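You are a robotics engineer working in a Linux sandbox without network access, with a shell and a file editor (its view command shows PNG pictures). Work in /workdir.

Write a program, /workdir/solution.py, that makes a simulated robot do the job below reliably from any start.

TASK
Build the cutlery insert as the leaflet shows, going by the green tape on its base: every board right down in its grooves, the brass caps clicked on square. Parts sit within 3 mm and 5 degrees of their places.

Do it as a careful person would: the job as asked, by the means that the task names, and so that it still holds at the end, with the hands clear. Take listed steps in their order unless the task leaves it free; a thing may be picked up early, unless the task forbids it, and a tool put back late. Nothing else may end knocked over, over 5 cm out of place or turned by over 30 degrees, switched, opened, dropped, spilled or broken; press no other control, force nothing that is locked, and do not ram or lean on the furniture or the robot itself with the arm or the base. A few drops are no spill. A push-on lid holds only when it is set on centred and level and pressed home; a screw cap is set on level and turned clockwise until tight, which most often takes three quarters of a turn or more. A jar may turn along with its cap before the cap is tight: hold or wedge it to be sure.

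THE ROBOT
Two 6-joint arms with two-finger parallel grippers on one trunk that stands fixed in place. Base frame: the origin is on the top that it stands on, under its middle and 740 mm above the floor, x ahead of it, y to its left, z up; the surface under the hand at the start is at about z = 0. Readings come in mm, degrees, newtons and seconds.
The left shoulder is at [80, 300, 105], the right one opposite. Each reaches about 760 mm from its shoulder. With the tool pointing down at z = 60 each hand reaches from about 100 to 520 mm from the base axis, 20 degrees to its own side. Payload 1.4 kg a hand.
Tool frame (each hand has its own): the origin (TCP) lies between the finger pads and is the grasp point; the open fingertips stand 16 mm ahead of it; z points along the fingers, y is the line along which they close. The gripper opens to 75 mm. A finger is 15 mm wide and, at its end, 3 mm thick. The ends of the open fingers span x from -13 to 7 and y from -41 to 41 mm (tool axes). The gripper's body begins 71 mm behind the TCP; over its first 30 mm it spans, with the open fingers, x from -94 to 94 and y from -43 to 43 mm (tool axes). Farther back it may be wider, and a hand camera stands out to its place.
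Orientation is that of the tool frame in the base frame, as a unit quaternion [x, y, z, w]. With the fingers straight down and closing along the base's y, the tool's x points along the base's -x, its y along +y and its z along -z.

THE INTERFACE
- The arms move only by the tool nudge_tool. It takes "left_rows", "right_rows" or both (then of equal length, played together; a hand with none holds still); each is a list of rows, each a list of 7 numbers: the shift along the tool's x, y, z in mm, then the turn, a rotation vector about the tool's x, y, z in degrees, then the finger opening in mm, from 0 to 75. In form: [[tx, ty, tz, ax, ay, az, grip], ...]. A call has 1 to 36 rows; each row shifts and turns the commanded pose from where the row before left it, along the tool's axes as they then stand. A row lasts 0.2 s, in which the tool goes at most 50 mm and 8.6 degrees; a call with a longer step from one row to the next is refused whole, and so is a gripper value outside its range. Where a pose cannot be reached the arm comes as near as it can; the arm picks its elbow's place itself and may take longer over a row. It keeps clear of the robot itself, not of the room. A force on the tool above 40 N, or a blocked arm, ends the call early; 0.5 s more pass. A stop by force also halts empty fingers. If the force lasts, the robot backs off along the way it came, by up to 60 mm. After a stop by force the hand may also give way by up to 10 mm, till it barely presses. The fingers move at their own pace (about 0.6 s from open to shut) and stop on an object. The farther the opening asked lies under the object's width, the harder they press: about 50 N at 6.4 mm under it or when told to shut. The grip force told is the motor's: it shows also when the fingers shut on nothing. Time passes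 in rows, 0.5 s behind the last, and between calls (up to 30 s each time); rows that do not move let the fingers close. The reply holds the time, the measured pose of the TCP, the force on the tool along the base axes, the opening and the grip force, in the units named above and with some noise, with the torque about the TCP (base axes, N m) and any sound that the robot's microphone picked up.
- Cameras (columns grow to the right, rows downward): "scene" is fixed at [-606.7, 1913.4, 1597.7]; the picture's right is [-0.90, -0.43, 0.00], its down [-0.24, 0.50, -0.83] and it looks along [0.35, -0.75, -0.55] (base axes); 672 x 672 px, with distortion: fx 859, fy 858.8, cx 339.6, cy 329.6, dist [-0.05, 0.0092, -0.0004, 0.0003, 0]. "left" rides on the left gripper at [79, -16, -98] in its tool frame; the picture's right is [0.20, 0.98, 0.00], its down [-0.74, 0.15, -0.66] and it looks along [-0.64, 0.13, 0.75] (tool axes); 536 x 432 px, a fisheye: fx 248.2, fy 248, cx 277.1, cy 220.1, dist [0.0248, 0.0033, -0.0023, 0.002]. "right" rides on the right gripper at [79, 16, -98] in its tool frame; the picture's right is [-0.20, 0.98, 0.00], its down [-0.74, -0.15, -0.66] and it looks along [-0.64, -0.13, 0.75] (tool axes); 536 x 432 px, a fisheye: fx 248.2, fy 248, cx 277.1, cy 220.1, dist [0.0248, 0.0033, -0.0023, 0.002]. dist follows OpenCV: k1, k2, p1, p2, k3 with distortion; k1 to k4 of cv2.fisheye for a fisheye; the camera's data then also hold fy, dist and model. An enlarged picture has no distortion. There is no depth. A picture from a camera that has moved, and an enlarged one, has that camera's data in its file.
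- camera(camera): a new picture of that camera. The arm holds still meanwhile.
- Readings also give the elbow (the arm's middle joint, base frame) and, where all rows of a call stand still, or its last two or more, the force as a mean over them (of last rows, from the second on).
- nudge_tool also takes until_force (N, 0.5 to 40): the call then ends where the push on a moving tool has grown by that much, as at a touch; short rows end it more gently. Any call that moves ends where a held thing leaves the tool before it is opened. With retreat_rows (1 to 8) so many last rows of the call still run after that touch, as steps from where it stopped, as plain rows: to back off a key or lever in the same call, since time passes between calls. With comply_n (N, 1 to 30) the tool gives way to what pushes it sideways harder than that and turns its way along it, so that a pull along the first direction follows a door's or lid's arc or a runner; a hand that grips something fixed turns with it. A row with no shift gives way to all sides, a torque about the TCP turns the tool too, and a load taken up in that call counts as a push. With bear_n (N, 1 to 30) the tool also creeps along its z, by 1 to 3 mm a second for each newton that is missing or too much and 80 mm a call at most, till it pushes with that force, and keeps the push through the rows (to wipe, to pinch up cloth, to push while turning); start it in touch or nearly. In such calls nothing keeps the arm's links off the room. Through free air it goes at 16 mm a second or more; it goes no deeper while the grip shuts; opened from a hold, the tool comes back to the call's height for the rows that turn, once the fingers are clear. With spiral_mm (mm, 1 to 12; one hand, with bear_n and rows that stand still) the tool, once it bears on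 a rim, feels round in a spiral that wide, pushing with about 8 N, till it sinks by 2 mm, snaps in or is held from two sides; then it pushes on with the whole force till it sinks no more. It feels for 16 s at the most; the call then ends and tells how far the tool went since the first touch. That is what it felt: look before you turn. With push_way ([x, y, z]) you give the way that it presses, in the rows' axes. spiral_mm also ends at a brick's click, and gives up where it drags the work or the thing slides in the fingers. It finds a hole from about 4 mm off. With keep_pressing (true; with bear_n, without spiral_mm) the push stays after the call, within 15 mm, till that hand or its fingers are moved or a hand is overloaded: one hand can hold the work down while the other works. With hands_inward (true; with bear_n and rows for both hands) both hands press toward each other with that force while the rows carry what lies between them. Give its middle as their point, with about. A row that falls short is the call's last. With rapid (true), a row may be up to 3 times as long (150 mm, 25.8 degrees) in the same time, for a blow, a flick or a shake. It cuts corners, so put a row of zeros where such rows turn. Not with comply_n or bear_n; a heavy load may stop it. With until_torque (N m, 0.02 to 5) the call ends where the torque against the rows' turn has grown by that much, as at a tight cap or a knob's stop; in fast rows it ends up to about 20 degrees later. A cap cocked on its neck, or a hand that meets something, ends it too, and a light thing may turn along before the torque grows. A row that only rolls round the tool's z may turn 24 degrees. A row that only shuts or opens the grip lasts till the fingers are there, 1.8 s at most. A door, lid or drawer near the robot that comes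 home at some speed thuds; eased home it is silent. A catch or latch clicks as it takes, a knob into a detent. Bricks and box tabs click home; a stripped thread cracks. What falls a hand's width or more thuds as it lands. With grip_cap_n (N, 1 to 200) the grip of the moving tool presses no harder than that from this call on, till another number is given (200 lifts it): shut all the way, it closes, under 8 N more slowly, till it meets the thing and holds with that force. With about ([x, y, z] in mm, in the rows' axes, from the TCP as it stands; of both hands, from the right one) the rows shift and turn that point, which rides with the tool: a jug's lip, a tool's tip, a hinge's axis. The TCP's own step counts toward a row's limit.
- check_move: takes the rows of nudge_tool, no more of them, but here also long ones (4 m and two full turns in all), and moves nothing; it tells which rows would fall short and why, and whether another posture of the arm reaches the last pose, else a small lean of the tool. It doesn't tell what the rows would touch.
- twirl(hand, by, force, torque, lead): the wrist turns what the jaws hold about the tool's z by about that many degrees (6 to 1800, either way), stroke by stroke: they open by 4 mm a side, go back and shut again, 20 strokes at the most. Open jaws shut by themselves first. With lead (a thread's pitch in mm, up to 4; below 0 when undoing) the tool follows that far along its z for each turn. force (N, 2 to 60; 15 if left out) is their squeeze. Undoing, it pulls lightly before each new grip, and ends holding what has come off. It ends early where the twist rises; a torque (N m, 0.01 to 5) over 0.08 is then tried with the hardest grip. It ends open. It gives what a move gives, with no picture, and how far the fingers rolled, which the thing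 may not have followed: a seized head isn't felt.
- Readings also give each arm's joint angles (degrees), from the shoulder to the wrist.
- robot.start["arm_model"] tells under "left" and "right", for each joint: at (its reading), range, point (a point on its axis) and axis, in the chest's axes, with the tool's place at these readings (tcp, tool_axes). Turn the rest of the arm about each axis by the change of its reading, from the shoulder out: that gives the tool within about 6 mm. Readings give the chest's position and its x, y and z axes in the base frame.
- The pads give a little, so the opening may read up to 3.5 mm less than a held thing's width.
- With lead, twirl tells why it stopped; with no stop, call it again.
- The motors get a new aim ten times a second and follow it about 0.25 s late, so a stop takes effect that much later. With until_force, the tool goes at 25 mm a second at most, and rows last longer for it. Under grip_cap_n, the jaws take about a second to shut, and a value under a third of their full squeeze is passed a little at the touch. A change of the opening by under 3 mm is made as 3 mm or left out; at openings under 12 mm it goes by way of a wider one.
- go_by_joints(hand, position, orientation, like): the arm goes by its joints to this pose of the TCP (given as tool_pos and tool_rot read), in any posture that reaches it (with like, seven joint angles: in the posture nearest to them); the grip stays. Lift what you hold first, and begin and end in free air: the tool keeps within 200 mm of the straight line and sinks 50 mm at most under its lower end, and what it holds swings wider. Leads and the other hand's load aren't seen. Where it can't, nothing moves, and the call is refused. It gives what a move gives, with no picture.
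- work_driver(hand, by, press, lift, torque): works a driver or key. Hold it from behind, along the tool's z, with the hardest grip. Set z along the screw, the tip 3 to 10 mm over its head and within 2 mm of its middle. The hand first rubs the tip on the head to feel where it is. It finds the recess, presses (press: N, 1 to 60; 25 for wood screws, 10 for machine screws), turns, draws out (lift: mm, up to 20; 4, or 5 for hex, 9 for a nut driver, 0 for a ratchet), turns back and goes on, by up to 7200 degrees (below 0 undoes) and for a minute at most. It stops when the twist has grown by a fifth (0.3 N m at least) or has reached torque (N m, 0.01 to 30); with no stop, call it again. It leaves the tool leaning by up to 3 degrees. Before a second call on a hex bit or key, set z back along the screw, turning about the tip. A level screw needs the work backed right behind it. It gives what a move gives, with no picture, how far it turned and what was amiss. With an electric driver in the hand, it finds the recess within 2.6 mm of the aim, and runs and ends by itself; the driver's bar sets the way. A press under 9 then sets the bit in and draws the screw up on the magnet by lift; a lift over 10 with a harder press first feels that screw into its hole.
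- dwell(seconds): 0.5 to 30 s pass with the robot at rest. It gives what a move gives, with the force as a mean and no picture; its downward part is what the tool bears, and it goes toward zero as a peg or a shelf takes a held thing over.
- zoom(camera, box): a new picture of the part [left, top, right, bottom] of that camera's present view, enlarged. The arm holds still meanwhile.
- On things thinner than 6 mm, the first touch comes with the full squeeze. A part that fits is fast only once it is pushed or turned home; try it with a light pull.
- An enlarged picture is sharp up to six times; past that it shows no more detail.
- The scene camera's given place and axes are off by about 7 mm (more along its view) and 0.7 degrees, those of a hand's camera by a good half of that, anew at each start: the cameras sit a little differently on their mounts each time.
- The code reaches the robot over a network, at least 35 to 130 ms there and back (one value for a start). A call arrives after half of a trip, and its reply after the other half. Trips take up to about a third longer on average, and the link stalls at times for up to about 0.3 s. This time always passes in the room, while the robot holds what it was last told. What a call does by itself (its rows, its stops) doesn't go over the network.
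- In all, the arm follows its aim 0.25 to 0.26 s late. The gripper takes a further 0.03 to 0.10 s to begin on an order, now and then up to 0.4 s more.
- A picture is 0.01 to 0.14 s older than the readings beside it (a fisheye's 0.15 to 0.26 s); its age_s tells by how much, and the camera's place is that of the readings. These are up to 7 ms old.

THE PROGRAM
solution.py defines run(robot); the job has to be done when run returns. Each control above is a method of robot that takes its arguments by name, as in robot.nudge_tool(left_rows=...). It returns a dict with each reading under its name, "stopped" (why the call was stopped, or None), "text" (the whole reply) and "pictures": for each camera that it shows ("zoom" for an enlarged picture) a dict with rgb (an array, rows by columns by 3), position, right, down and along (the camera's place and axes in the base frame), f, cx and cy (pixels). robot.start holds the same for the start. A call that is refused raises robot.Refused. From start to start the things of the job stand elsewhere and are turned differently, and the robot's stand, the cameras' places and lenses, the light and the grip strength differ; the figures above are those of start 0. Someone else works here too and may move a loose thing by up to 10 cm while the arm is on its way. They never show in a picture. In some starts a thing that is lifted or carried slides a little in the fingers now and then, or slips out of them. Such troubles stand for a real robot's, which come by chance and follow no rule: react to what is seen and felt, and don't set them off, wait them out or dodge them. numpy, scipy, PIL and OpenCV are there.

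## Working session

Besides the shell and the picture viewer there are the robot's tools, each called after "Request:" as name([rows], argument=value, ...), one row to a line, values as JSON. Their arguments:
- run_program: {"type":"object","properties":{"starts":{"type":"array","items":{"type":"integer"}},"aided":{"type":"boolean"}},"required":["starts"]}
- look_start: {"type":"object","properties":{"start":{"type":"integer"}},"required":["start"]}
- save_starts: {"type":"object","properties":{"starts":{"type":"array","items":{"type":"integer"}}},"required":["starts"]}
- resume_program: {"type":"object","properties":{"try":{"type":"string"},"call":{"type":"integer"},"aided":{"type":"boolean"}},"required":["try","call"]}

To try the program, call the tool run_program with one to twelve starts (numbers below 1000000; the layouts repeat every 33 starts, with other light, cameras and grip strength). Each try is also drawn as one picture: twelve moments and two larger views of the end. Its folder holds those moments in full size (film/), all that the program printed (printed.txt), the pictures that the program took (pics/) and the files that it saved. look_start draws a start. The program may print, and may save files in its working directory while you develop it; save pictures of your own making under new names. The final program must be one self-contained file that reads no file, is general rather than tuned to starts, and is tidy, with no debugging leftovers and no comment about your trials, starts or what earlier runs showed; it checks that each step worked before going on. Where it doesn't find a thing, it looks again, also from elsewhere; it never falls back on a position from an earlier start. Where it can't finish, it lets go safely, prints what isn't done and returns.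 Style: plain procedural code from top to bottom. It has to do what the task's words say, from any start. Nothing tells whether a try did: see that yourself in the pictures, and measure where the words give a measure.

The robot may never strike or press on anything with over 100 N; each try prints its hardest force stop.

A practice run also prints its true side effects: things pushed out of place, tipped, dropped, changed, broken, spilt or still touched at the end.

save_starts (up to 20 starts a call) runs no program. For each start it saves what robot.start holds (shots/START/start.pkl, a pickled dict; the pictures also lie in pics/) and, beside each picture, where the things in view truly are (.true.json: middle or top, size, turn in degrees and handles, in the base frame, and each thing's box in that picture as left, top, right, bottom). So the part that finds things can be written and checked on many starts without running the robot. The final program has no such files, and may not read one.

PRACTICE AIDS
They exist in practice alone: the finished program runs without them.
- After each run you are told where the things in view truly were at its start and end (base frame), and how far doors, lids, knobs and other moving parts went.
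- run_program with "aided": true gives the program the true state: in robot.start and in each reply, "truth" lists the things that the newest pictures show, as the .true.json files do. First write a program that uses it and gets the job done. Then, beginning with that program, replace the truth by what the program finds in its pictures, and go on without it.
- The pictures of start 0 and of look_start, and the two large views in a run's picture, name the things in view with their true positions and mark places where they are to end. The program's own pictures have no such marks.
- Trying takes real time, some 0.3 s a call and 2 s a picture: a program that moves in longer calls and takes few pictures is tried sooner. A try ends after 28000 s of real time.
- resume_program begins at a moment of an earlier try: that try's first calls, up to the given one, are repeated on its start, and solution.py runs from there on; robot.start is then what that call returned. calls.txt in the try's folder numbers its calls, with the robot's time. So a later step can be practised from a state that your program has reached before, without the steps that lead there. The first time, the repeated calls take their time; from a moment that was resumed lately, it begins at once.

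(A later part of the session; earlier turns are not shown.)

```bash
cd /workdir; cat src/10_head.py src/20_parts.py src/30_vision.py
```

```text
"""Builds the cutlery insert: four walls, three dividers, seven slats and four brass caps.

The hand cameras find every part. Edge models of the parts are fitted to enlarged pictures, which
calibrates the arms against the base, guides each grasp and lines a held part up with its grooves.
Lengths are in mm, angles in degrees; poses are 4 x 4 matrices in the robot's base frame.
"""
import itertools
from types import SimpleNamespace

import cv2
import numpy as np
from numpy.linalg import inv, norm
from scipy import ndimage
from scipy.optimize import linear_sum_assignment
from scipy.spatial.transform import Rotation

W = SimpleNamespace()   # what is known of the robot and the bench during a run


class Trouble(Exception):
    """A step did not work as planned."""


# ---------------------------------------------------------------- poses

def turn(x=0.0, y=0.0, z=0.0):
    """Pose that turns by a rotation vector."""
    T = np.eye(4)
    T[:3, :3] = cv2.Rodrigues(np.radians([x, y, z]))[0]
    return T


def shift(x=0.0, y=0.0, z=0.0):
    T = np.eye(4)
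    T[:3, 3] = x, y, z
    return T


def twist(v):
    """Pose from three shifts and a rotation vector."""
    return shift(*v[:3]) @ turn(*v[3:])


def untwist(T):
    return np.r_[T[:3, 3], np.degrees(Rotation.from_matrix(T[:3, :3]).as_rotvec())]


def apply(T, points):
    return np.asarray(points, float) @ T[:3, :3].T + T[:3, 3]


def heading(T):
    return np.degrees(np.arctan2(T[1, 0], T[0, 0]))


def upright(x, y, z, yaw):
    return shift(x, y, z) @ turn(z=yaw)


def between(A, B, share):
    T = A @ turn(*untwist(inv(A) @ B)[3:] * share)
    T[:3, 3] += (B - A)[:3, 3] * share
    return T


def pointing(x, y, z, yaw, pitch=0.0, roll=0.0):
    """Tool pose, fingers down, camera looking along yaw; pitch leans the fingers that way too."""
    return upright(x, y, z, yaw) @ turn(y=180 - pitch) @ turn(x=roll)


# ---------------------------------------------------------------- the arms

SIDE = {"left": 1, "right": -1}
LINKS = np.array([264.0, 252.3, 74.0])
ELBOW_BEND = 13.76
WRIST = np.array([-44.0, 0.0, -166.3])      # wrist centre in the tool frame
JOINT_LOW = np.array([-148.0, -88.0, 24.0, -88.0, 2.0, -118.0])
JOINT_HIGH = np.array([173.0, 118.0, 175.0, 88.0, 178.0, 118.0])


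def forward(hand, q):
    side = SIDE[hand]
    slopes = np.radians([q[1], q[1] + q[2] - ELBOW_BEND, q[1] + q[2] + q[3]])
    return (shift(*W.shoulder[hand]) @ turn(z=-side * q[0])
            @ shift(20 + np.sin(slopes) @ LINKS, 0, np.cos(slopes) @ LINKS) @ turn(y=np.degrees(slopes[2]))
            @ turn(x=side * (90 - q[4])) @ turn(z=-side * q[5]) @ shift(*-WRIST))


def inverse(hand, T):
    """Joint angles for a tool pose; a pose out of reach gives an elbow angle below its range."""
    side = SIDE[hand]
    wrist = apply(T, WRIST) - W.shoulder[hand]
    swing = np.degrees(np.arctan2(wrist[1], wrist[0]))
    R = turn(z=-swing)[:3, :3] @ T[:3, :3]
    slope = np.arctan2(R[0, 2], R[2, 2]) % (2 * np.pi)
    out = np.hypot(wrist[0], wrist[1]) - 20 - LINKS[2] * np.sin(slope)
    up = wrist[2] - LINKS[2] * np.cos(slope)
    cosine = (out ** 2 + up ** 2 - LINKS[0] ** 2 - LINKS[1] ** 2) / (2 * LINKS[0] * LINKS[1])
    bend = np.arccos(np.clip(cosine, -1, 1))
    upper = np.arctan2(out, up) - np.arctan2(LINKS[1] * np.sin(bend), LINKS[0] + LINKS[1] * np.cos(bend))
    upper, elbow = np.degrees(upper), np.degrees(bend) + ELBOW_BEND
    return np.array([-side * swing, upper, elbow, np.degrees(slope) - upper - elbow,
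                     90 + side * np.degrees(np.arcsin(np.clip(R[1, 2], -1, 1))),
                     -side * np.degrees(np.arctan2(R[1, 0], R[1, 1]))])


def other_hand(hand):
    return "left" if hand == "right" else "right"


def joints(hand):
    return np.delete(W.reading[hand + "_joint angles"], 2)


def read_pose(hand):
    T = shift(*W.reading[hand + "_tool_pos"])
    T[:3, :3] = Rotation.from_quat(W.reading[hand + "_tool_rot"]).as_matrix()
    return T


def arm_errors(hand, state=None):
    """The calibrated joint offsets of an arm and the shift of its camera."""
    errors = (W.state if state is None else state)[3:].reshape(2, 12)[int(hand == "right")]
    return errors[:6], twist(errors[6:])


def true_camera(hand, q, given, state=None):
    offsets, slip = arm_errors(hand, state)
    return forward(hand, q + offsets) @ inv(forward(hand, q)) @ given @ slip


def tool(hand):
    """Where the fingers truly are."""
    return true_camera(hand, joints(hand), read_pose(hand) @ W.mount[hand]) @ inv(W.camera[hand])


def tool_at(hand, q):
    """Where the fingers truly are at these joint readings."""
    offsets, slip = arm_errors(hand)
    return forward(hand, q + offsets) @ W.mount[hand] @ slip @ inv(W.camera[hand])


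def joints_for(hand, T):
    """The joint readings at which the fingers are truly at T."""
    offsets, slip = arm_errors(hand)
    return inverse(hand, T @ W.camera[hand] @ inv(W.mount[hand] @ slip)) - offsets


def leeway(hand, T):
    """Degrees left to the nearest joint limit."""
    q = joints_for(hand, T)
    return min((q - JOINT_LOW).min(), (JOINT_HIGH - q).min())


# ---------------------------------------------------------------- the parts, as sets of boxes

MAT, FELT, OAK, WALNUT, BEECH, BRASS, TAPE, PAPER = range(8)
COLOURS = np.log([[108, 138, 130], [155, 165, 192], [222, 175, 112], [135, 88, 70], [235, 215, 182],
                  [175, 142, 40], [55, 170, 85], [250, 250, 250]])
FEATURES = np.array([[1 / 6, 1 / 6, 1 / 6], [1, -1, 0], [0, -1, 1]])    # brightness, red and blue of a log colour
SHEEN = np.array([0.85, -0.35, 0.35]) @ FEATURES    # how brass may gleam, and wood seen at a grazing angle
FLOOR = 8.0                 # top of the base plate
POST_X, POST_Y, POST_TOP = 128.0, 188.0, FLOOR + 50
ROW, COLUMN = 60.0, 94.0    # pitch of the grooves
SIZE = {"long wall": (363, 12, 50), "short wall": (243, 12, 50), "divider": (251, 12, 46),
        "slat": (89, 6, 46), "cap": (28, 28, 12)}
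ALIKE = {"long wall": (0,), "short wall": (0,), "divider": (0, 180), "slat": (0, 180), "cap": (0, 90, 180, 270)}
UNLIKE = {"long wall": (0, 180), "short wall": (0, 180), "divider": (0,), "slat": (0,), "cap": (0, 22, 45, 68)}
MISTAKEN = {"long wall": (0, COLUMN, -COLUMN), "short wall": (0, ROW, -ROW), "divider": (0, ROW, -ROW), "slat": (0,), "cap": (0,)}
VARIANTS = {kind: [upright(x, 0, 0, yaw) for x in MISTAKEN[kind] for yaw in UNLIKE[kind]] for kind in SIZE}
LEAFLET_WIDTH, LEAFLET_DEPTH, LEAFLET_LEAN = 425, 200, 30
MATERIAL = {"long wall": OAK, "short wall": OAK, "divider": WALNUT, "slat": BEECH, "cap": BRASS}


def box(xs, ys, zs, material, sharp=True):
    return [min(xs), min(ys), min(zs), max(xs), max(ys), max(zs), material, sharp]


def base_boxes():
    """The base, its long sides along y and its tape towards -x and +y."""
    boxes = [box((-140, 140), (-200, 200), (0, FLOOR), OAK), box((-122, 122), (-182, 182), (6, FLOOR + 0.2), FELT),
             box((-97, -73), (116, 166), (6, FLOOR + 0.3), TAPE)]
    for sx, sy in itertools.product((1, -1), repeat=2):
        for xs, ys in (((3.5, 12), (-12, 12)), ((-12, 12), (3.5, 12)), ((-6, 12), (-6, 12)), ((-12, -3.5), (-12, -3.5))):
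            boxes.append(box(sx * np.add(POST_X, xs), sy * np.add(POST_Y, ys), (FLOOR, POST_TOP), OAK))
        boxes.append(box(sx * np.add(POST_X, (-5, 5)), sy * np.add(POST_Y, (-5, 5)), (FLOOR, POST_TOP + 8), BEECH, False))
    return boxes


def part_boxes(kind):
    """A part with its origin in the middle of its top, x along it; a wall has its grooves towards +y."""
    length, _, height = SIZE[kind]
    material = MATERIAL[kind]
    if kind == "cap":
        return [box((-14, 14), (-14, 14), (-12, -1.5), BRASS), box((-12.5, 12.5), (-12.5, 12.5), (-12, 0), BRASS)]
    if kind == "slat":
        return [box((-44.5, 44.5), (-3, 3), (-42, 0), BEECH)] + [
            box((k / 2 - 44.5, 44.5 - k / 2), (k / 2 - 3, 3 - k / 2), (-42 - k, -41 - k), BEECH, False) for k in range(1, 5)]
    pitch = COLUMN if kind == "long wall" else ROW
    shoulder = length / 2 - (4 if kind == "divider" else 6)
    cuts = [-shoulder] + [k * pitch + d for k in (-1, 0, 1) for d in (-3.5, 3.5)] + [shoulder]
    web = (-2 if kind == "divider" else -6, 2)
    boxes = [box(cuts[i:i + 2], web if i % 2 else (-6, 6), (-height, 0), material) for i in range(7)]
    return boxes + [box((s * shoulder, s * length / 2), (-3, 3), (6 - height, 0), material) for s in (1, -1)]


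def points_along(start, end):
    """Points on an edge: place, direction and the length each stands for."""
    way = np.subtract(end, start)
    length = norm(way)
    count = int(length / (0.9 if length < 7 else 1.4 if length < 13 else 2.5 if length < 51 else 5)) * (length > 2.6)
    return [[*start + way * (k + 0.5) / count, *way / length, length / count] for k in range(count)]


def taper_points():
    """Points on the edges of a slat's tapered foot."""
    signs = np.array([(1, 1, 1), (-1, 1, 1), (-1, -1, 1), (1, -1, 1)])
    foot = signs * (42.5, 1, -46)
    return sum(map(points_along, [*foot, *foot], [*signs * (44.5, 3, -42), *np.roll(foot, 1, 0)]), [])


def edge_points(boxes):
    """Points on the sharp edges of the boxes."""
    rows = {}
    for b in boxes[boxes[:, 7] > 0]:
        for axis, i, j in itertools.product(range(3), (0, 1), (0, 1)):
            for row in points_along(*(b[:3] + np.roll([end, i, j], axis) * (b[3:6] - b[:3]) for end in (0, 1))):
                rows[tuple(np.round(row[:3], 1))] = row
    rows = np.array(list(rows.values()))
    filled = 0
    for a, b in itertools.product((0.1, -0.1), repeat=2):
        probe = (rows[:, :3] + a * np.roll(rows[:, 3:6], 1, 1) + b * np.roll(rows[:, 3:6], 2, 1))[:, None]
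        filled = filled + ((probe > boxes[:, :3]) & (probe < boxes[:, 3:6])).all(2).any(1)
    return rows[filled % 2 == 1]


def in_groove(kind, points):
    """Which of these points on a part's surface lie in the shade of a groove."""
    x, y, z = np.abs(points).T
    if kind == "base":
        x, y = x - POST_X, y - POST_Y
        return (z > FLOOR + 1) & (z < POST_TOP - 0.1) & (np.maximum(x, y) < 3.6) & (np.maximum(x, y) > -3.6) & (np.minimum(x, y) > -11.9)
    if kind in ("slat", "cap", "leaflet"):
        return np.zeros(len(points), bool)
    pitch = COLUMN if kind == "long wall" else ROW
    return (np.minimum(x, np.abs(x - pitch)) < 3.6) & (y < 5.9) & (z > 0.1)


BOXES = {kind: np.array(part_boxes(kind), float) for kind in SIZE}
BOXES["base"] = np.array(base_boxes(), float)
BOXES["leaflet"] = np.array([box((0, 2), (-LEAFLET_WIDTH / 2, LEAFLET_WIDTH / 2), (0, 308), PAPER)], float)
EDGES = {kind: edge_points(boxes) for kind, boxes in BOXES.items()}
EDGES["slat"] = np.vstack([EDGES["slat"], taper_points()])
BOUNDS = {kind: np.r_[boxes[:, :3].min(0), boxes[:, 3:6].max(0)] for kind, boxes in BOXES.items()}


def corners(kind):
    return np.array(list(itertools.product(*BOUNDS[kind].reshape(2, 3).T)))


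def overturned(kind, R):
    """The pose of a part, in its own frame, after this turn about its middle."""
    return shift(z=-SIZE[kind][2] / 2) @ R @ shift(z=SIZE[kind][2] / 2)


def base_pose(state=None):
    x, y, yaw = (W.state if state is None else state)[:3]
    return upright(x, y, 0, yaw)


def new_part(kind, T):
    return SimpleNamespace(kind=kind, pose=inv(base_pose()) @ T, slot=None, parked=False, tries=0)


def frame_of(part):
    """A part's pose is kept relative to the hand that holds it, or else to the base."""
    holders = [hand for hand in SIDE if W.held[hand] is part]
    return tool(holders[0]) if holders else base_pose()


def pose_of(part):
    return frame_of(part) @ part.pose


def scenery(parts):
    return [(part.kind, pose_of(part)) for part in parts]


# ---------------------------------------------------------------- pictures and edge fitting

FINGER = np.array([(5, 0, 17), (5, 3, 17), (-6, 0, 17), (-6, 3, 17), (5, 25, -44), (5, 25, -58), (5, 0, -58),
                   (-75, 0, -58), (-75, 25, -58)], float)
PALM = np.array([*itertools.product((-80, 3), (-62, 62), (-57, -100)), (-16, 30, -150), (-16, -30, -150)], float)
CUBE = np.array(list(itertools.product((-1, 1), repeat=3)))
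BALL = np.vstack([CUBE * 0.6, np.eye(3), -np.eye(3)])
POLE = CUBE * (45, 45, 450) + (0, 0, 450)
WIDE = (0.0, -0.2, 1.0)     # a window of a hand camera: middle and half width, as tangents


def given_camera(picture):
    T = shift(*picture["position"])
    T[:3, :3] = Rotation.from_matrix(np.c_[picture["right"], picture["down"], picture["along"]]).as_matrix()
    return T


def project(view, points):
    local = (points - view.pose[:3, 3]) @ view.pose[:3, :3]
    return local[..., :2] / np.maximum(local[..., 2:], 1e-3) * view.f + view.centre


def rays(view, pixels):
    return np.c_[(pixels - view.centre) / view.f, np.ones(len(pixels))] @ view.pose[:3, :3].T


def outline_in(view, points):
    """The convex outline in a picture of those points that lie ahead of its camera."""
    ahead = points[apply(inv(view.pose), points)[:, 2] > 5]
    return cv2.convexHull(np.clip(project(view, ahead) if len(ahead) else [[-9, -9]], -2e4, 2e4).astype(np.int32))


def fisheye_pixel(hand, x, y):
    lens = W.lens[hand]
    angle = np.arctan(np.hypot(x, y)) + 1e-9
    return np.array([lens["cx"], lens["cy"]]) + (lens["f"] * angle * (1 + lens["dist"][0] * angle ** 2)
                                                 / np.tan(angle) * np.array([x, y]))


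def enlarge(camera, frame):
    picture = W.robot.zoom(camera=camera, box=np.round(frame).astype(int).tolist())["pictures"]["zoom"]
    return SimpleNamespace(hand=camera, rgb=picture["rgb"], f=picture["f"], given=given_camera(picture),
                           centre=np.array([picture["cx"], picture["cy"]]))


def covered(view, hulls):
    """The pixels that the hulls of these sets of points cover."""
    mask = np.zeros(view.rgb.shape[:2], np.uint8)
    for points in hulls:
        cv2.fillConvexPoly(mask, outline_in(view, points), 1)
    return mask > 0


def grip_hulls(hand):
    """Sets of points, in the tool frame, whose hulls cover the fingers and the palm."""
    finger = FINGER + [0, W.reading[hand + "_opening"] / 2, 0]
    return [finger, finger * [1, -1, 1], PALM]


def shoot(hand, window):
    """An enlarged picture from a hand's camera, with its calibrated pose and a mask of the robot."""
    x, y, half = window
    pixels = np.array([[fisheye_pixel(hand, x + i, y + j) for i in (-half, half)] for j in (-half, half)])
    limit = np.array(W.lens[hand]["rgb"].shape[1::-1])
    low = np.clip([pixels[:, 0, 0].mean(), pixels[0, :, 1].mean()], 0, limit - 20)
    view = enlarge(hand, np.r_[low, np.clip([pixels[:, 1, 0].mean(), pixels[1, :, 1].mean()], low + 20, limit)])
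    view.joints, view.pose = joints(hand), W.camera[hand]
    view.gripper = covered(view, grip_hulls(hand))
    view.pose = true_camera(hand, view.joints, view.given)
    hulls = arm_hulls(other_hand(hand)) + arm_hulls(hand)[:2] + [POLE]
    hidden = view.gripper | covered(view, [points for points in hulls if apply(inv(view.pose), points)[:, 2].min() > 5])
    view.free = cv2.distanceTransform(np.uint8(~hidden), cv2.DIST_L2, 3) > 3 + view.f / 90
    return view


def window_on(hand, points, margin):
    """The window that shows these points from where the hand is."""
    local = apply(inv(tool(hand) @ W.camera[hand]), points)
    tangents = np.clip(local[:, :2] / np.maximum(local[:, 2:], 10), (-1.4, -1.2), (1.4, 0.7))
    low, high = tangents.min(0), tangents.max(0)
    return (*(low + high) / 2, (high - low).max() / 2 + margin / max(local[:, 2].mean(), 60))


def box_hits(origin, inverses, boxes):
    """Depths at which rays meet boxes (boxes by rays), and enter their three slabs. Takes 1 / direction, as 3 by n."""
    a, b = ((ends - origin).T[:, :, None] * inverses[:, None] for ends in (boxes[:, :3], boxes[:, 3:6]))
    entries = np.minimum(a, b)
    entry = entries.max(0)
    return np.where((entry <= np.maximum(a, b).min(0)) & (entry > 0), entry, np.inf), entries


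def cast(view, pixels, scene):
    """Depth and expected log colour of what these pixels show, and whether it may gleam."""
    eye, directions = view.pose[:3, 3], rays(view, pixels).T
    depth = np.full(len(pixels), np.inf)
    colour = np.tile(COLOURS[MAT], (len(pixels), 1))
    glossy = np.zeros(len(pixels), bool)
    for kind, T in scene:
        origin, local = (eye - T[:3, 3]) @ T[:3, :3], T[:3, :3].T @ directions + 1e-12
        near = np.flatnonzero(box_hits(origin, 1 / local, BOUNDS[kind][None])[0][0] < depth)
        if len(near):
            hits, entries = box_hits(origin, 1 / local.take(near, 1), BOXES[kind])
            first, each = hits.argmin(0), np.arange(len(near))
            front = hits[first, each] < depth[near]
            near, first, each = near[front], first[front], each[front]
            depth[near], face = hits[first, each], entries[:, first, each].argmax(0)
            shade = 0.35 * (1 - np.abs(T[2, face])) + 0.5 * in_groove(kind, origin + (depth[near] * local[:, near]).T)
            colour[near] = COLOURS[BOXES[kind][first, 6].astype(int)] - (kind != "cap") * shade[:, None]
            grazing = np.abs(local[face, near]) < 0.2 * norm(local[:, near], axis=0)
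            glossy[near] = grazing | (kind == "cap") | (kind == "slat") & (face < 2)
    return depth, colour, glossy


def in_view(view, pixels, border=5):
    size = len(view.rgb)
    cells = np.clip(pixels, 0, size - 1).astype(int)
    return ((pixels > border) & (pixels < size - 1 - border)).all(-1) & view.free[cells[..., 1], cells[..., 0]]


def visible_edges(view, things, others):
    """The things' edge points that should show: place, direction, pixel, normal, colour step and weight."""
    scene = things + others
    points = np.vstack([apply(T, EDGES[kind][:, :3]) for kind, T in things])
    steps = np.vstack([EDGES[kind][:, 3:6] * EDGES[kind][:, 6:] @ T[:3, :3].T for kind, T in things])
    pixels = project(view, points)
    keep = np.flatnonzero(in_view(view, pixels))
    keep = keep[cast(view, pixels[keep], scene)[0] > (points[keep] - view.pose[:3, 3]) @ view.pose[:3, 2] - 0.3]
    points, steps, pixels = points[keep], steps[keep], pixels[keep]
    along = project(view, points + steps) - pixels
    length = norm(along, axis=1) + 1e-6
    normals = along[:, ::-1] * [-1, 1] / length[:, None]
    _, colours, glossy = cast(view, np.vstack([pixels + 1.5 * normals, pixels - 1.5 * normals]), scene)
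    change = np.subtract(*np.split(colours, 2)) @ FEATURES.T
    glossy = np.subtract(*np.split(1.0 * glossy, 2))
    contrast = norm(change, axis=1)
    keep = contrast > 0.1
    return SimpleNamespace(points=points[keep], steps=steps[keep], pixels=pixels[keep], normals=normals[keep],
                           channels=(change[keep] / contrast[keep, None]) @ FEATURES, contrast=contrast[keep], glossy=glossy[keep],
                           weights=np.minimum(length[keep] / 4, 1))


def edge_profiles(view, edges, reach, blur):
    """How much the picture changes in the expected way, from -reach to reach pixels across each edge point."""
    image = cv2.GaussianBlur(view.rgb.astype(np.float32), (0, 0), blur) + 8
    across = np.arange(-reach - 1, reach + 2)[:, None] * edges.normals[:, None]
    colours = 0
    for step in (-1.5, 0, 1.5):
        grid = (edges.pixels + step * edges.normals[:, ::-1] * [1, -1])[:, None] + across
        colours = colours + cv2.remap(image, grid.astype(np.float32), None, cv2.INTER_LINEAR, borderMode=cv2.BORDER_REPLICATE)
    level = ndimage.uniform_filter1d(colours, 9, axis=1, mode="nearest")[:, 1:-1]
    change = (colours[:, 2:] - colours[:, :-2]) / level * (0.3 + blur)
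    return np.maximum(np.einsum("nkc,nc->nk", change, edges.channels), change @ SHEEN * edges.glossy[:, None])


def edge_offsets(view, edges, spans):
    """Distance in pixels from each edge point to the best edge within its span, and that edge's strength (0 to 1)."""
    reach = int(spans.max())
    profiles = edge_profiles(view, edges, reach + 1, 0.73 + np.median(spans) / 30)
    before, middle, after = profiles[:, :-2], profiles[:, 1:-1], profiles[:, 2:]
    offsets = np.arange(-reach, reach + 1)
    out = np.abs(offsets) / spans[:, None]
    peaks = middle * ((middle >= before) & (middle >= after) & (out <= 1))
    at = np.arange(len(peaks)), (peaks * (1 - 0.5 * out)).argmax(1)
    fine = 0.5 * (before[at] - after[at]) / np.minimum(before[at] - 2 * middle[at] + after[at], -1e-6)
    return offsets[at[1]] + np.clip(fine, -1, 1), np.clip(peaks[at] / (0.03 + 0.15 * edges.contrast), 0, 1)


def edge_slopes(view, edges, frame):
    """Pixels that each edge point moves along its normal for a twist of the things about the frame."""
    local = (edges.points - view.pose[:3, 3]) @ view.pose[:3, :3]
    slope = np.c_[edges.normals, -(edges.normals * local[:, :2]).sum(1) / local[:, 2]] * view.f / local[:, 2:]
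    slope = slope @ view.pose[:3, :3].T @ frame[:3, :3]
    return np.c_[slope, np.radians(np.cross(apply(inv(frame), edges.points), slope))]


def fit(views, things, others, frame, doubt, scale=3.0):
    """Moves the things as one, with the frame, until their edges lie on those in the pictures.

    doubt is the covariance of the frame's pose; the search begins that many deviations wide and narrows.
    Gives the frame's pose, its covariance, and the share and the amount of the edges that were found."""
    prior = inv(doubt)
    found = nothing = SimpleNamespace(pose=frame, cov=doubt, share=0.0, count=0.0)
    for scale in scale * 0.6 ** np.arange(12):
        moved = [(kind, found.pose @ inv(frame) @ T) for kind, T in things]
        rows = []
        for view in views:
            edges = visible_edges(view, moved, others)
            if len(edges.points) > 3:
                slopes = edge_slopes(view, edges, found.pose)
                spans = np.clip(scale * np.sqrt(((slopes @ doubt) * slopes).sum(1)), 3, 45)
                rows.append(np.c_[slopes, np.transpose(edge_offsets(view, edges, spans)), edges.weights, spans])
        if not rows:
            return nothing
        rows = np.vstack(rows)
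        slopes, (offsets, strength, weights, spans) = rows[:, :6], rows[:, 6:].T
        away, step = untwist(inv(frame) @ found.pose), np.zeros(6)
        for width in (1.0, 0.6, 0.4, 0.3, 0.2, 0.2):
            misfit = (offsets - slopes @ step) / np.maximum(width * spans, 1.0)
            trust = weights * strength ** 2 / (1 + misfit ** 2) ** 2 / (spans / 2) ** 2
            information = slopes.T @ (slopes * trust[:, None]) + prior
            step = np.linalg.solve(information, slopes.T @ (trust * offsets) - prior @ away)
        agree = (np.abs(offsets - slopes @ step) < np.maximum(1.5, 0.6 * norm(slopes[:, :3], axis=1))) & (strength > 0.4)
        found = SimpleNamespace(pose=found.pose @ twist(step), cov=inv(information),
                                share=weights @ agree / weights.sum(), count=weights @ agree)
        if np.percentile(spans, 80) < 4.5 and scale < 1:
            break
    return found


def edge_evidence(view, edges, pixels, blur):
    """From 0 to 1: how well the picture shows each edge at these pixels (trials by edge points by 2)."""
    image = cv2.GaussianBlur(view.rgb.astype(np.float32), (0, 0), blur) + 8
    ahead, behind = (cv2.remap(image, (pixels + step * edges.normals).astype(np.float32), None, cv2.INTER_LINEAR,
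                               borderMode=cv2.BORDER_REPLICATE) for step in (blur, -blur))
    change = np.einsum("knc,nc->kn", np.log(ahead / behind), edges.channels)
    change = np.where(edges.glossy, np.maximum(change, np.log(ahead / behind) @ SHEEN * edges.glossy), change)
    return np.clip(change / (0.05 + 0.25 * edges.contrast), -0.5, 1) * in_view(view, pixels)


def slide(views, kind, T, others, reach):
    """Slides a board along itself to where its grooves and ends are seen. Gives the pose and how well they show."""
    shifts = np.arange(-reach, reach + 0.1, 0.4)
    score, total = np.zeros(len(shifts)), 1e-6
    for view in views:
        edges = visible_edges(view, [(kind, T)], others)
        across = np.abs(edges.steps @ T[:3, 0]) < 0.1
        if across.any():
            moved = project(view, edges.points + shifts[:, None, None] * T[:3, 0])
            speed = np.abs(((project(view, edges.points + T[:3, 0]) - edges.pixels) * edges.normals).sum(1))
            weights = across * edges.weights * np.minimum(speed, 2) ** 2
            score += edge_evidence(view, edges, moved, 1.5) @ weights
            total += weights.sum()
    best = np.argmax(ndimage.gaussian_filter1d(score, 1) / total - 0.1 * np.abs(shifts) / reach)
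    return T @ shift(shifts[best]), score[best] / max(total, 8)


def doubt_of(spread):
    return np.diag(np.square(spread, dtype=float))


def carried_doubt(spread, source, frame):
    """Covariance, about the frame, of a pose error with this spread about the source."""
    T = inv(frame) @ source
    carry = np.kron(np.eye(2), T[:3, :3])
    carry[:3, 3:] = np.radians(np.cross(T[:3, 3], T[:3, :3].T).T)
    return carry @ doubt_of(spread) @ carry.T
```

```bash
cd /workdir; cat src/35_space.py src/40_motion.py src/50_calibrate.py
```

```text
# ---------------------------------------------------------------- room to move

def gripper_balls(opening):
    """Balls (place and radius) that cover a gripper, in its tool frame."""
    balls = [(87, y, -107, 22) for y in (-17, 17)] + [(45, 0, -125, 12), (-44, 0, -125, 42), (-44, 0, -170, 42)]
    balls += [(x, y, -76, 20) for x in (-62, -36, -10) for y in (-44, -15, 15, 44)] + [(-74, y, -84, 20) for y in (-20, 20)]
    for z, side in itertools.product((16, 8, 0, -10, -24, -40, -56), (1, -1)):
        up = 16 - z
        for x, y in itertools.product(np.linspace(-6 - 0.93 * up, 5, 2 + up // 14), (0, min(3 + 0.33 * up, 25))):
            balls.append((x, side * (opening / 2 + y), z, 0))
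    return np.array(balls, float)


def part_balls(kind, T):
    """Points along the edges of a part."""
    low, high = BOUNDS[kind].reshape(2, 3)
    xs = np.linspace(low[0], high[0], int((high[0] - low[0]) / 14) + 2)
    points = apply(T, list(itertools.product(xs, (low[1], high[1]), (low[2], high[2]))))
    return np.c_[points, np.zeros(len(points))]


def arm_balls(hand, q):
    """Balls along the upper arm and the forearm."""
    slopes = np.radians([q[1], q[1] + q[2] - ELBOW_BEND, q[1] + q[2] + q[3]])
    knots = np.cumsum([(20, 0, 0), *(LINKS[:, None] * np.c_[np.sin(slopes), np.zeros(3), np.cos(slopes)])], axis=0)
    points = np.vstack([np.linspace(knots[i], knots[i + 1], n) for i, n in enumerate((5, 5, 2))])
    return np.c_[apply(shift(*W.shoulder[hand]) @ turn(z=-SIDE[hand] * q[0]), points), np.full(len(points), 48)]


def arm_hulls(hand):
    """Sets of points whose hulls cover an arm: its foot, its links, its gripper and its camera."""
    knots = [W.shoulder[hand] * (1, 1, 0.4), *arm_balls(hand, joints(hand))[[0, 4, 9, 11], :3], apply(tool(hand), (-44, 0, -115))]
    links = [np.vstack([a + size * BALL, b + size * BALL]) for a, b, size in zip(knots, knots[1:], (60, 52, 55, 48, 40))]
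    camera = np.vstack([CUBE * 20 + W.mount[hand][:3, 3] + (8, 0, -9), CUBE * 10 + (-10, 0, -140)])
    return links + [apply(tool(hand), points) for points in (*grip_hulls(hand), camera)]


def solid(T, bounds):
    """An obstacle: the way into its own frame, and its half sizes."""
    low, high = np.reshape(bounds, (2, 3))
    return inv(T @ shift(*(low + high) / 2)), (high - low) / 2


def gripper_solids(T, opening):
    """Obstacles that cover a gripper at T."""
    bounds = [(-82, -64, -100, 5, 64, -57), (-85, -42, -215, 0, 42, -100), (0, -40, -140, 110, 40, -85)]
    for (low, high), side in itertools.product(itertools.pairwise((-58, -34, -16, -4, 4, 10, 16)), (1, -1)):
        up = 16 - low
        bounds.append(box((-6 - 0.93 * up, 5), side * (opening / 2 + np.array([0, min(3 + 0.33 * up, 25)])), (low, high), 0)[:6])
    return [solid(T, each) for each in bounds]


def arm_solids(hand, q):
    return [solid(shift(*ball[:3]), np.repeat([-45, 45], 3)) for ball in arm_balls(hand, q)]


def stacked(solids):
    return np.array([way for way, _ in solids]), np.array([half for _, half in solids])


def obstacles(hand, but=(), arms=True):
    """Everything that this hand must not meet, with or without the other arm."""
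    base = base_pose()
    other = other_hand(hand)
    solids = [solid(np.eye(4), (-900, -2000, -200, 1500, 2000, 0)), solid(np.eye(4), (-45, -45, 0, 45, 45, 900))]
    solids += [solid(shift(*W.shoulder[h]), (-55, -55, -110, 55, 55, 30)) for h in SIDE]
    if arms:
        solids += arm_solids(other, joints(other)) + gripper_solids(tool(other), W.reading[other + "_opening"])
    if W.base_known:
        solids.append(solid(base, (-140, -200, 0, 140, 200, FLOOR)))
        for x, y in itertools.product((POST_X, -POST_X), (POST_Y, -POST_Y)):
            solids += [solid(base @ shift(x, y), (-12, -12, 0, 12, 12, POST_TOP)),
                       solid(base @ shift(x, y), (-4, -4, 0, 4, 4, POST_TOP + 8))]
    solids += [solid(pose_of(part), BOUNDS[part.kind]) for part in W.parts
               if part is not W.held[hand] and not any(part is spared for spared in but)]
    return stacked(solids + W.fixtures)


def gaps(balls, solids):
    """Least distance of the balls from each obstacle; below 0 where they meet."""
    ways, halves = solids
    beyond = np.abs(balls[:, :3] @ ways[:, :3, :3].transpose(0, 2, 1) + ways[:, None, :3, 3]) - halves[:, None]
    return (norm(np.maximum(beyond, 0), axis=2) + np.minimum(beyond.max(2), 0) - balls[:, 3]).min(1)


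def gap(balls, solids):
    return gaps(balls, solids).min()


def placed(balls, T):
    return np.c_[apply(T, balls[:, :3]), balls[:, 3]]


# ---------------------------------------------------------------- moving

REST = np.array([-80.0, -10, 85, 80, 90, 0])
FRICTION = np.array([0.17, 0.22, 0.15, 0.25, 0.38, 0.3])     # degrees by which the joints trail their command
DITHER = np.outer((2.2, -1.8, 1.4, -1, 0.6, -0.3, 0), FRICTION * (1, 1, -1.5, 1, 1, 1))


def move(hand, aims, opening=None):
    """Plays commanded poses, one a row, and then some rows at rest."""
    W.opening[hand] = W.opening[hand] if opening is None else float(opening)
    rows = []
    for aim in aims:
        step = untwist(inv(W.aim[hand]) @ aim)
        count = int(max(norm(step[:3]) / 45, norm(step[3:]) / 8)) + 1
        poses = [between(W.aim[hand], aim, k / count) for k in range(count + 1)]
        rows += [untwist(inv(A) @ B).tolist() + [W.opening[hand]] for A, B in zip(poses, poses[1:])]
        W.aim[hand] = aim
    rows += [[0.0] * 6 + [W.opening[hand]]] * (2 if aims else 4)
    for first in range(0, len(rows), 36):
        W.reading = W.robot.nudge_tool(**{hand + "_rows": rows[first:first + 36]})
        W.heard += W.reading["text"].partition("heard:")[2]
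        if W.reading["stopped"] or "out of reach" in W.reading["text"]:
            LOG("STOP", W.reading["stopped"], [line for line in W.reading["text"].split("\n") if "reach" in line], joints(hand), tool(hand)[:3, 3], W.reading["text"].partition("heard:")[2], W.reading[hand + "_opening"])
            W.aim[hand], W.lag[hand] = read_pose(hand), np.zeros(6)
            raise Trouble("the %s hand was stopped: %s" % (hand, W.reading["stopped"] or "out of reach"))


def command(hand, q):
    """The commanded pose at which the joints come to rest at q."""
    return forward(hand, np.clip(q + W.lag[hand], JOINT_LOW + [1, 1, -6, 0.4, 1, 0.4], JOINT_HIGH - 0.4))


def aim_for(hand, T):
    return command(hand, joints_for(hand, T))


def note_lag(hand):
    """In free air, after a dither: learns how far the joints sag from their command."""
    W.lag[hand] = 0.4 * W.lag[hand] + 0.6 * np.clip(inverse(hand, W.aim[hand]) - inverse(hand, read_pose(hand)), -2, 2)


def through(hand, poses):
    """Commanded poses that take the hand through these poses, each a little ahead for the joints' friction."""
    aims, last, lead = [], joints(hand), np.zeros(6)
    for T in poses:
        q = joints_for(hand, T)
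        lead = np.clip(lead + 2 * (q - last), -FRICTION, FRICTION)
        aims.append(command(hand, q + lead))
        last = q
    return aims


def line(A, B, step):
    """Poses along the straight way from A to B."""
    way = untwist(inv(A) @ B)
    count = int(max(norm(way[:3]) / step, norm(way[3:]) / 4)) + 1
    return [between(A, B, k / count) for k in range(1, count + 1)]


def straight(hand, T, step):
    return through(hand, line(tool(hand), T, step))


def dither(hand, T):
    """Commanded poses that sway ever less about T, so that the joints' friction leaves the hand right there."""
    q = joints_for(hand, T)
    return [command(hand, q + sway) for sway in DITHER]


def settle(hand, T):
    move(hand, straight(hand, T, 15) + dither(hand, T))
    note_lag(hand)


def joint_line(knots):
    """Joint angles along the knots, in steps of one row, slower at both ends."""
    lengths = np.r_[0, np.cumsum([max(np.abs(b - a) / (3.5, 3.5, 4, 6, 6, 7)) + 1e-6 for a, b in zip(knots, knots[1:])])]
    shares = np.linspace(0, 1, int(1.25 * lengths[-1]) + 3)
    shares = shares - 0.08 * np.sin(2 * np.pi * shares)
    return np.array([np.interp(shares * lengths[-1], lengths, angles) for angles in np.transpose(knots)]).T


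def route(hand, T):
    """Joint angles of a free way to T: the direct one, or a raised one."""
    start, end = joints(hand), np.clip(joints_for(hand, T), JOINT_LOW, JOINT_HIGH)
    solids = obstacles(hand)
    balls = gripper_balls(W.opening[hand])
    if W.held[hand]:
        balls = np.vstack([balls, part_balls(W.held[hand].kind, W.held[hand].pose)])

    def room(q):
        return gap(np.vstack([placed(balls, tool_at(hand, q)), arm_balls(hand, q)[2:]]), solids)

    def raised(q, by):
        return np.clip(q - [0, by, 0, 0, 0, 0], JOINT_LOW, JOINT_HIGH)

    def spare(path):
        """The least room beyond what is wanted; less is wanted near an end that is tight itself."""
        places = np.array([tool_at(hand, q)[:3, 3] for q in path])
        wanted = np.minimum(*(free - 4 + 0.25 * norm(places - places[i], axis=1) for i, free in ends))
        return (np.array([room(q) for q in path]) - np.minimum(wanted, 25)).min()

    ends = (0, room(start)), (-1, room(end))
    ways = [[raised(start, by), raised(end, by)] for by in (0, 4, 8, 13, 20)]
    for upper, elbow in ((0, 90), (-20, 110), (15, 65), (-30, 90)):
        folded = [np.array([q[0], upper, elbow, 70, 90, q[5]]) for q in (start, end)]
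        ways += [[raised(start, 8), via, raised(end, 8)] for via in (np.mean(folded, 0), *folded)]
        ways.append([raised(start, 8), *folded, raised(end, 8)])
    tried = []
    for way in ways:
        path = joint_line([start, *way, end])
        tried.append((spare(path), path))
        if tried[-1][0] >= 0:
            break
    least, path = max(tried, key=lambda each: each[0])
    LOG("route", hand, len(tried), least, len(path), start, end) if len(tried) > 4 else None
    if least < -15:
        raise Trouble("no free way for the %s hand" % hand)
    return path[1:]


def travel(hand, T, opening=None, exact=False):
    """Goes through free air to T, or as near as the joints allow."""
    aims = [command(hand, q) for q in route(hand, T)] + (dither(hand, T) if exact else [])
    move(hand, aims, opening)
    if exact:
        note_lag(hand)


def rest_pose(hand):
    return tool_at(hand, REST)


def use(hand):
    """Makes room for this hand by sending the other one to its rest."""
    other = other_hand(hand)
    if np.abs(joints(other) - REST).max() > 5:
        travel(other, rest_pose(other))


def anchor(hand, T):
    """Goes to a pose by the joints, which makes the commanded pose known."""
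    aim = aim_for(hand, T)
    W.reading = W.robot.go_by_joints(hand=hand, position=aim[:3, 3].tolist(),
                                     orientation=Rotation.from_matrix(aim[:3, :3]).as_quat().tolist())
    W.aim[hand] = aim


def setup(robot):
    W.robot, W.reading, W.lens = robot, robot.start, robot.start["pictures"]
    W.heard, W.mishaps, W.lost_at, W.watch, W.seen = "", 0, None, None, None
    W.state, W.chance = np.zeros(27), np.random.default_rng(0)
    W.doubt = np.diag(np.square([40, 40, 5] + 2 * [1, 1, 1, 2.5, 2.5, 2.5, 4, 4, 4, 0.5, 0.5, 0.5]))
    W.base_known, W.parts, W.fixtures, W.leaflet, W.tint = False, [], [], [], {}
    W.shoulder, W.mount, W.camera, W.aim, W.lag, W.opening, W.held = {}, {}, {}, {}, {}, {}, {}
    for hand in SIDE:
        model = robot.start["arm_model"][hand]
        W.shoulder[hand] = np.add(robot.start["chest position"], [*model["point"][0][:2], model["point"][1][2]])
        W.mount[hand] = inv(read_pose(hand)) @ given_camera(robot.start["pictures"][hand])
        W.camera[hand], W.aim[hand] = W.mount[hand], read_pose(hand)
        W.lag[hand], W.opening[hand], W.held[hand] = np.zeros(6), 75.0, None


# ---------------------------------------------------------------- calibration

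ARM_NOISE = (1.0, 1.0, 1.0, 0.3, 0.3, 0.3)      # what the calibration cannot explain of a camera's pose


def fit_base(views, T, doubt):
    """Fits the base, with what is built into it, near the pose T; from other starts too while the fit is poor."""
    built = [("base", np.eye(4))] + [(part.kind, part.pose) for part in W.parts if part.slot and part.kind != "cap"]
    loose = scenery(part for part in W.parts if not part.slot or part.kind == "cap")
    fits = []
    for away in W.chance.multivariate_normal(np.zeros(6), doubt, 6) * np.array([[0], [0], [1], [1], [2], [2]]):
        start = T @ twist(away)
        fits.append(fit(views, [(kind, start @ pose) for kind, pose in built], loose, start, doubt, 7 if len(fits) == 1 else 4))
        if fits[-1].share > (0.86, 0.8, 0.76, 0.73, 0.7, 0)[len(fits) - 1] - 0.1 * (views[0].hand == "scene"):
            break
    found = max(fits, key=lambda found: found.share * found.count ** 0.3)
    LOG("base", views[0].hand, found, untwist(inv(T) @ found.pose), [round(f.share, 2) for f in fits], views=views, scene=[(k, found.pose @ pose) for k, pose in built], others=loose)
    return found


def see_base(views):
    """Fits the base to pictures from one place of a hand, and refines the calibration.

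    Gives the pose at which the base appears from this place of the hand, or None."""
    view = views[0]

    def seen_with(state):
        return inv(true_camera(view.hand, view.joints, view.given, state)) @ base_pose(state)

    expected = inv(seen_with(W.state))
    slopes = np.array([10 * untwist(expected @ seen_with(W.state + step / 10)) for step in np.eye(len(W.state))]).T
    doubt = slopes @ W.doubt @ slopes.T + carried_doubt(ARM_NOISE, view.pose, base_pose())
    start, rough = base_pose(), np.trace(doubt[:3, :3]) > 12 ** 2
    for size in (1, 0.4, 0.15) if rough else ():
        trials = [start @ twist(v) for v in size * W.chance.multivariate_normal(np.zeros(6), doubt, 600)]
        start = trials[np.argmax(felt_match(view, trials))]
    found = fit_base(views, start, doubt * (36 / np.trace(doubt[:3, :3]) if rough else 1))
    if found.share < 0.6 or found.count < 60:
        return None
    seen = inv(view.pose) @ found.pose
    gain = W.doubt @ slopes.T @ inv(doubt)
    W.state = W.state + gain @ untwist(inv(base_pose()) @ found.pose)
    W.doubt = W.doubt - gain @ (doubt - found.cov) @ gain.T + np.diag(W.doubt.diagonal()) * 2e-4
    return refresh(views)[0].pose @ seen


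def overview(base):
    """The scene camera's picture of the base, placed so that it shows the base at this pose; none if it shows badly."""
    lens = W.lens["scene"]
    camera = given_camera(lens)
    whole = SimpleNamespace(pose=camera, f=lens["f"], centre=np.array([lens["cx"], lens["cy"]]))
    pixels = project(whole, apply(base, CUBE * (150, 210, 60) + (0, 0, 60)))
    view = enlarge("scene", np.clip([*pixels.min(0), *pixels.max(0)], 0, len(lens["rgb"])))
    if W.watch is None:
        view.pose = camera
        doubt = carried_doubt((7, 7, 12, 0.7, 0.7, 0.7), camera, base) + doubt_of((8, 8, 3, 1, 1, 1.5))
    else:
        view.pose, doubt = base @ W.watch, doubt_of((0.7, 0.7, 0.3, 0.1, 0.1, 0.2))
    view.free = ~covered(view, [points for hand in SIDE for points in arm_hulls(hand)])
    found = fit_base([view], base, doubt)
    if found.share < 0.6 or found.count < 100:
        return []
    W.watch = inv(found.pose) @ view.pose
    view.pose = base @ W.watch
    return [view]


def fingertip_ray(view, tip):
    """Direction, in the camera's frame, of the very end of the dark grey finger that should be at tip."""
    view.pose = W.camera[view.hand]
    light, red, _ = tints(view)
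    light, red, size = cv2.GaussianBlur(light, (0, 0), 1), cv2.GaussianBlur(red, (0, 0), 2.5), len(light)
    behind = np.percentile(light[size // 6:size // 2, size // 3:-size // 3], 35)
    labels, _ = ndimage.label(ndimage.binary_opening((light < behind - 0.27) & (np.abs(red - 0.02) < 0.12), iterations=3))
    outward = project(view, tip) - project(view, tip + [0, np.sign(tip[1]), -5])
    outward /= norm(outward)
    ends = []
    for label in np.unique(labels[-size // 4])[1:]:
        pixels = np.argwhere(labels == label)[:, ::-1]
        far = pixels @ outward
        ends.append(pixels[far > far.max() - 0.005 * view.f].mean(0) + 0.002 * view.f * outward)
    end = min(ends, key=lambda end: norm(end - project(view, tip)), default=view.centre)
    LOG("tip", end, views=[view], mark=end)
    return np.r_[(end - view.centre) / view.f, 1]


def camera_by_fingers(hand):
    """Where the camera sits relative to the fingers, from their tips at two openings; None if they show badly."""
    tips, directions = [], []
    for opening in (75, 16):
        move(hand, [], opening)
        for side in (1, -1):
            tip = np.array([4.5, side * (W.reading[hand + "_opening"] / 2 + 1.25), 16])
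            local = apply(inv(W.camera[hand]), tip)
            direction = fingertip_ray(shoot(hand, (*local[:2] / local[2], 0.2)), tip)
            tips.append(tip)
            directions.append(W.mount[hand][:3, :3] @ direction / norm(direction))
    across = np.array([np.eye(3) - np.outer(d, d) for d in directions])
    place = np.linalg.solve(across.sum(0), np.einsum("nij,nj->i", across, tips))
    misfit = np.abs(np.einsum("nij,nj->ni", across, tips - place)).max()
    LOG("fingers", hand, place - W.mount[hand][:3, 3], misfit)
    return place if misfit < 1.2 and norm(place - W.mount[hand][:3, 3]) < 16 else None


def calibrate_fingers(hand):
    """Looks at the fingertips against plain ground until two places of the hand agree on them."""
    solids, plain, options = obstacles(hand, arms=False), W.bare | footprint("base", base_pose(), 0), []
    for q in VIEWPOINTS:
        T = tool_at(hand, q)
        eye = (T @ W.camera[hand])[:3, 3]
        ways = apply(T, list(itertools.product((-12, 5, 22), range(-54, 55, 6), (16,)))) - eye
        clutter = 1 - under(eye - ways * eye[2] / np.minimum(ways[:, 2:], -1), plain).mean()
        if clutter < 0.3 and gap(placed(gripper_balls(75), T), solids) > 40:
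            options.append((1000 * clutter + norm(q - joints(hand)), q))
    places = []
    for _, q in sorted(options, key=lambda option: option[0])[:8]:
        travel(hand, tool_at(hand, q), 75)
        place = camera_by_fingers(hand)
        if place is not None:
            close = [other for other in places if norm(other - place) < 1.5]
            places.append(place)
            if close:
                places = close + [place]
                break
    if not places:
        raise Trouble("the %s fingertips are not to be seen" % hand)
    W.camera[hand] = shift(*np.median(places, axis=0) - W.mount[hand][:3, 3]) @ W.mount[hand]
```

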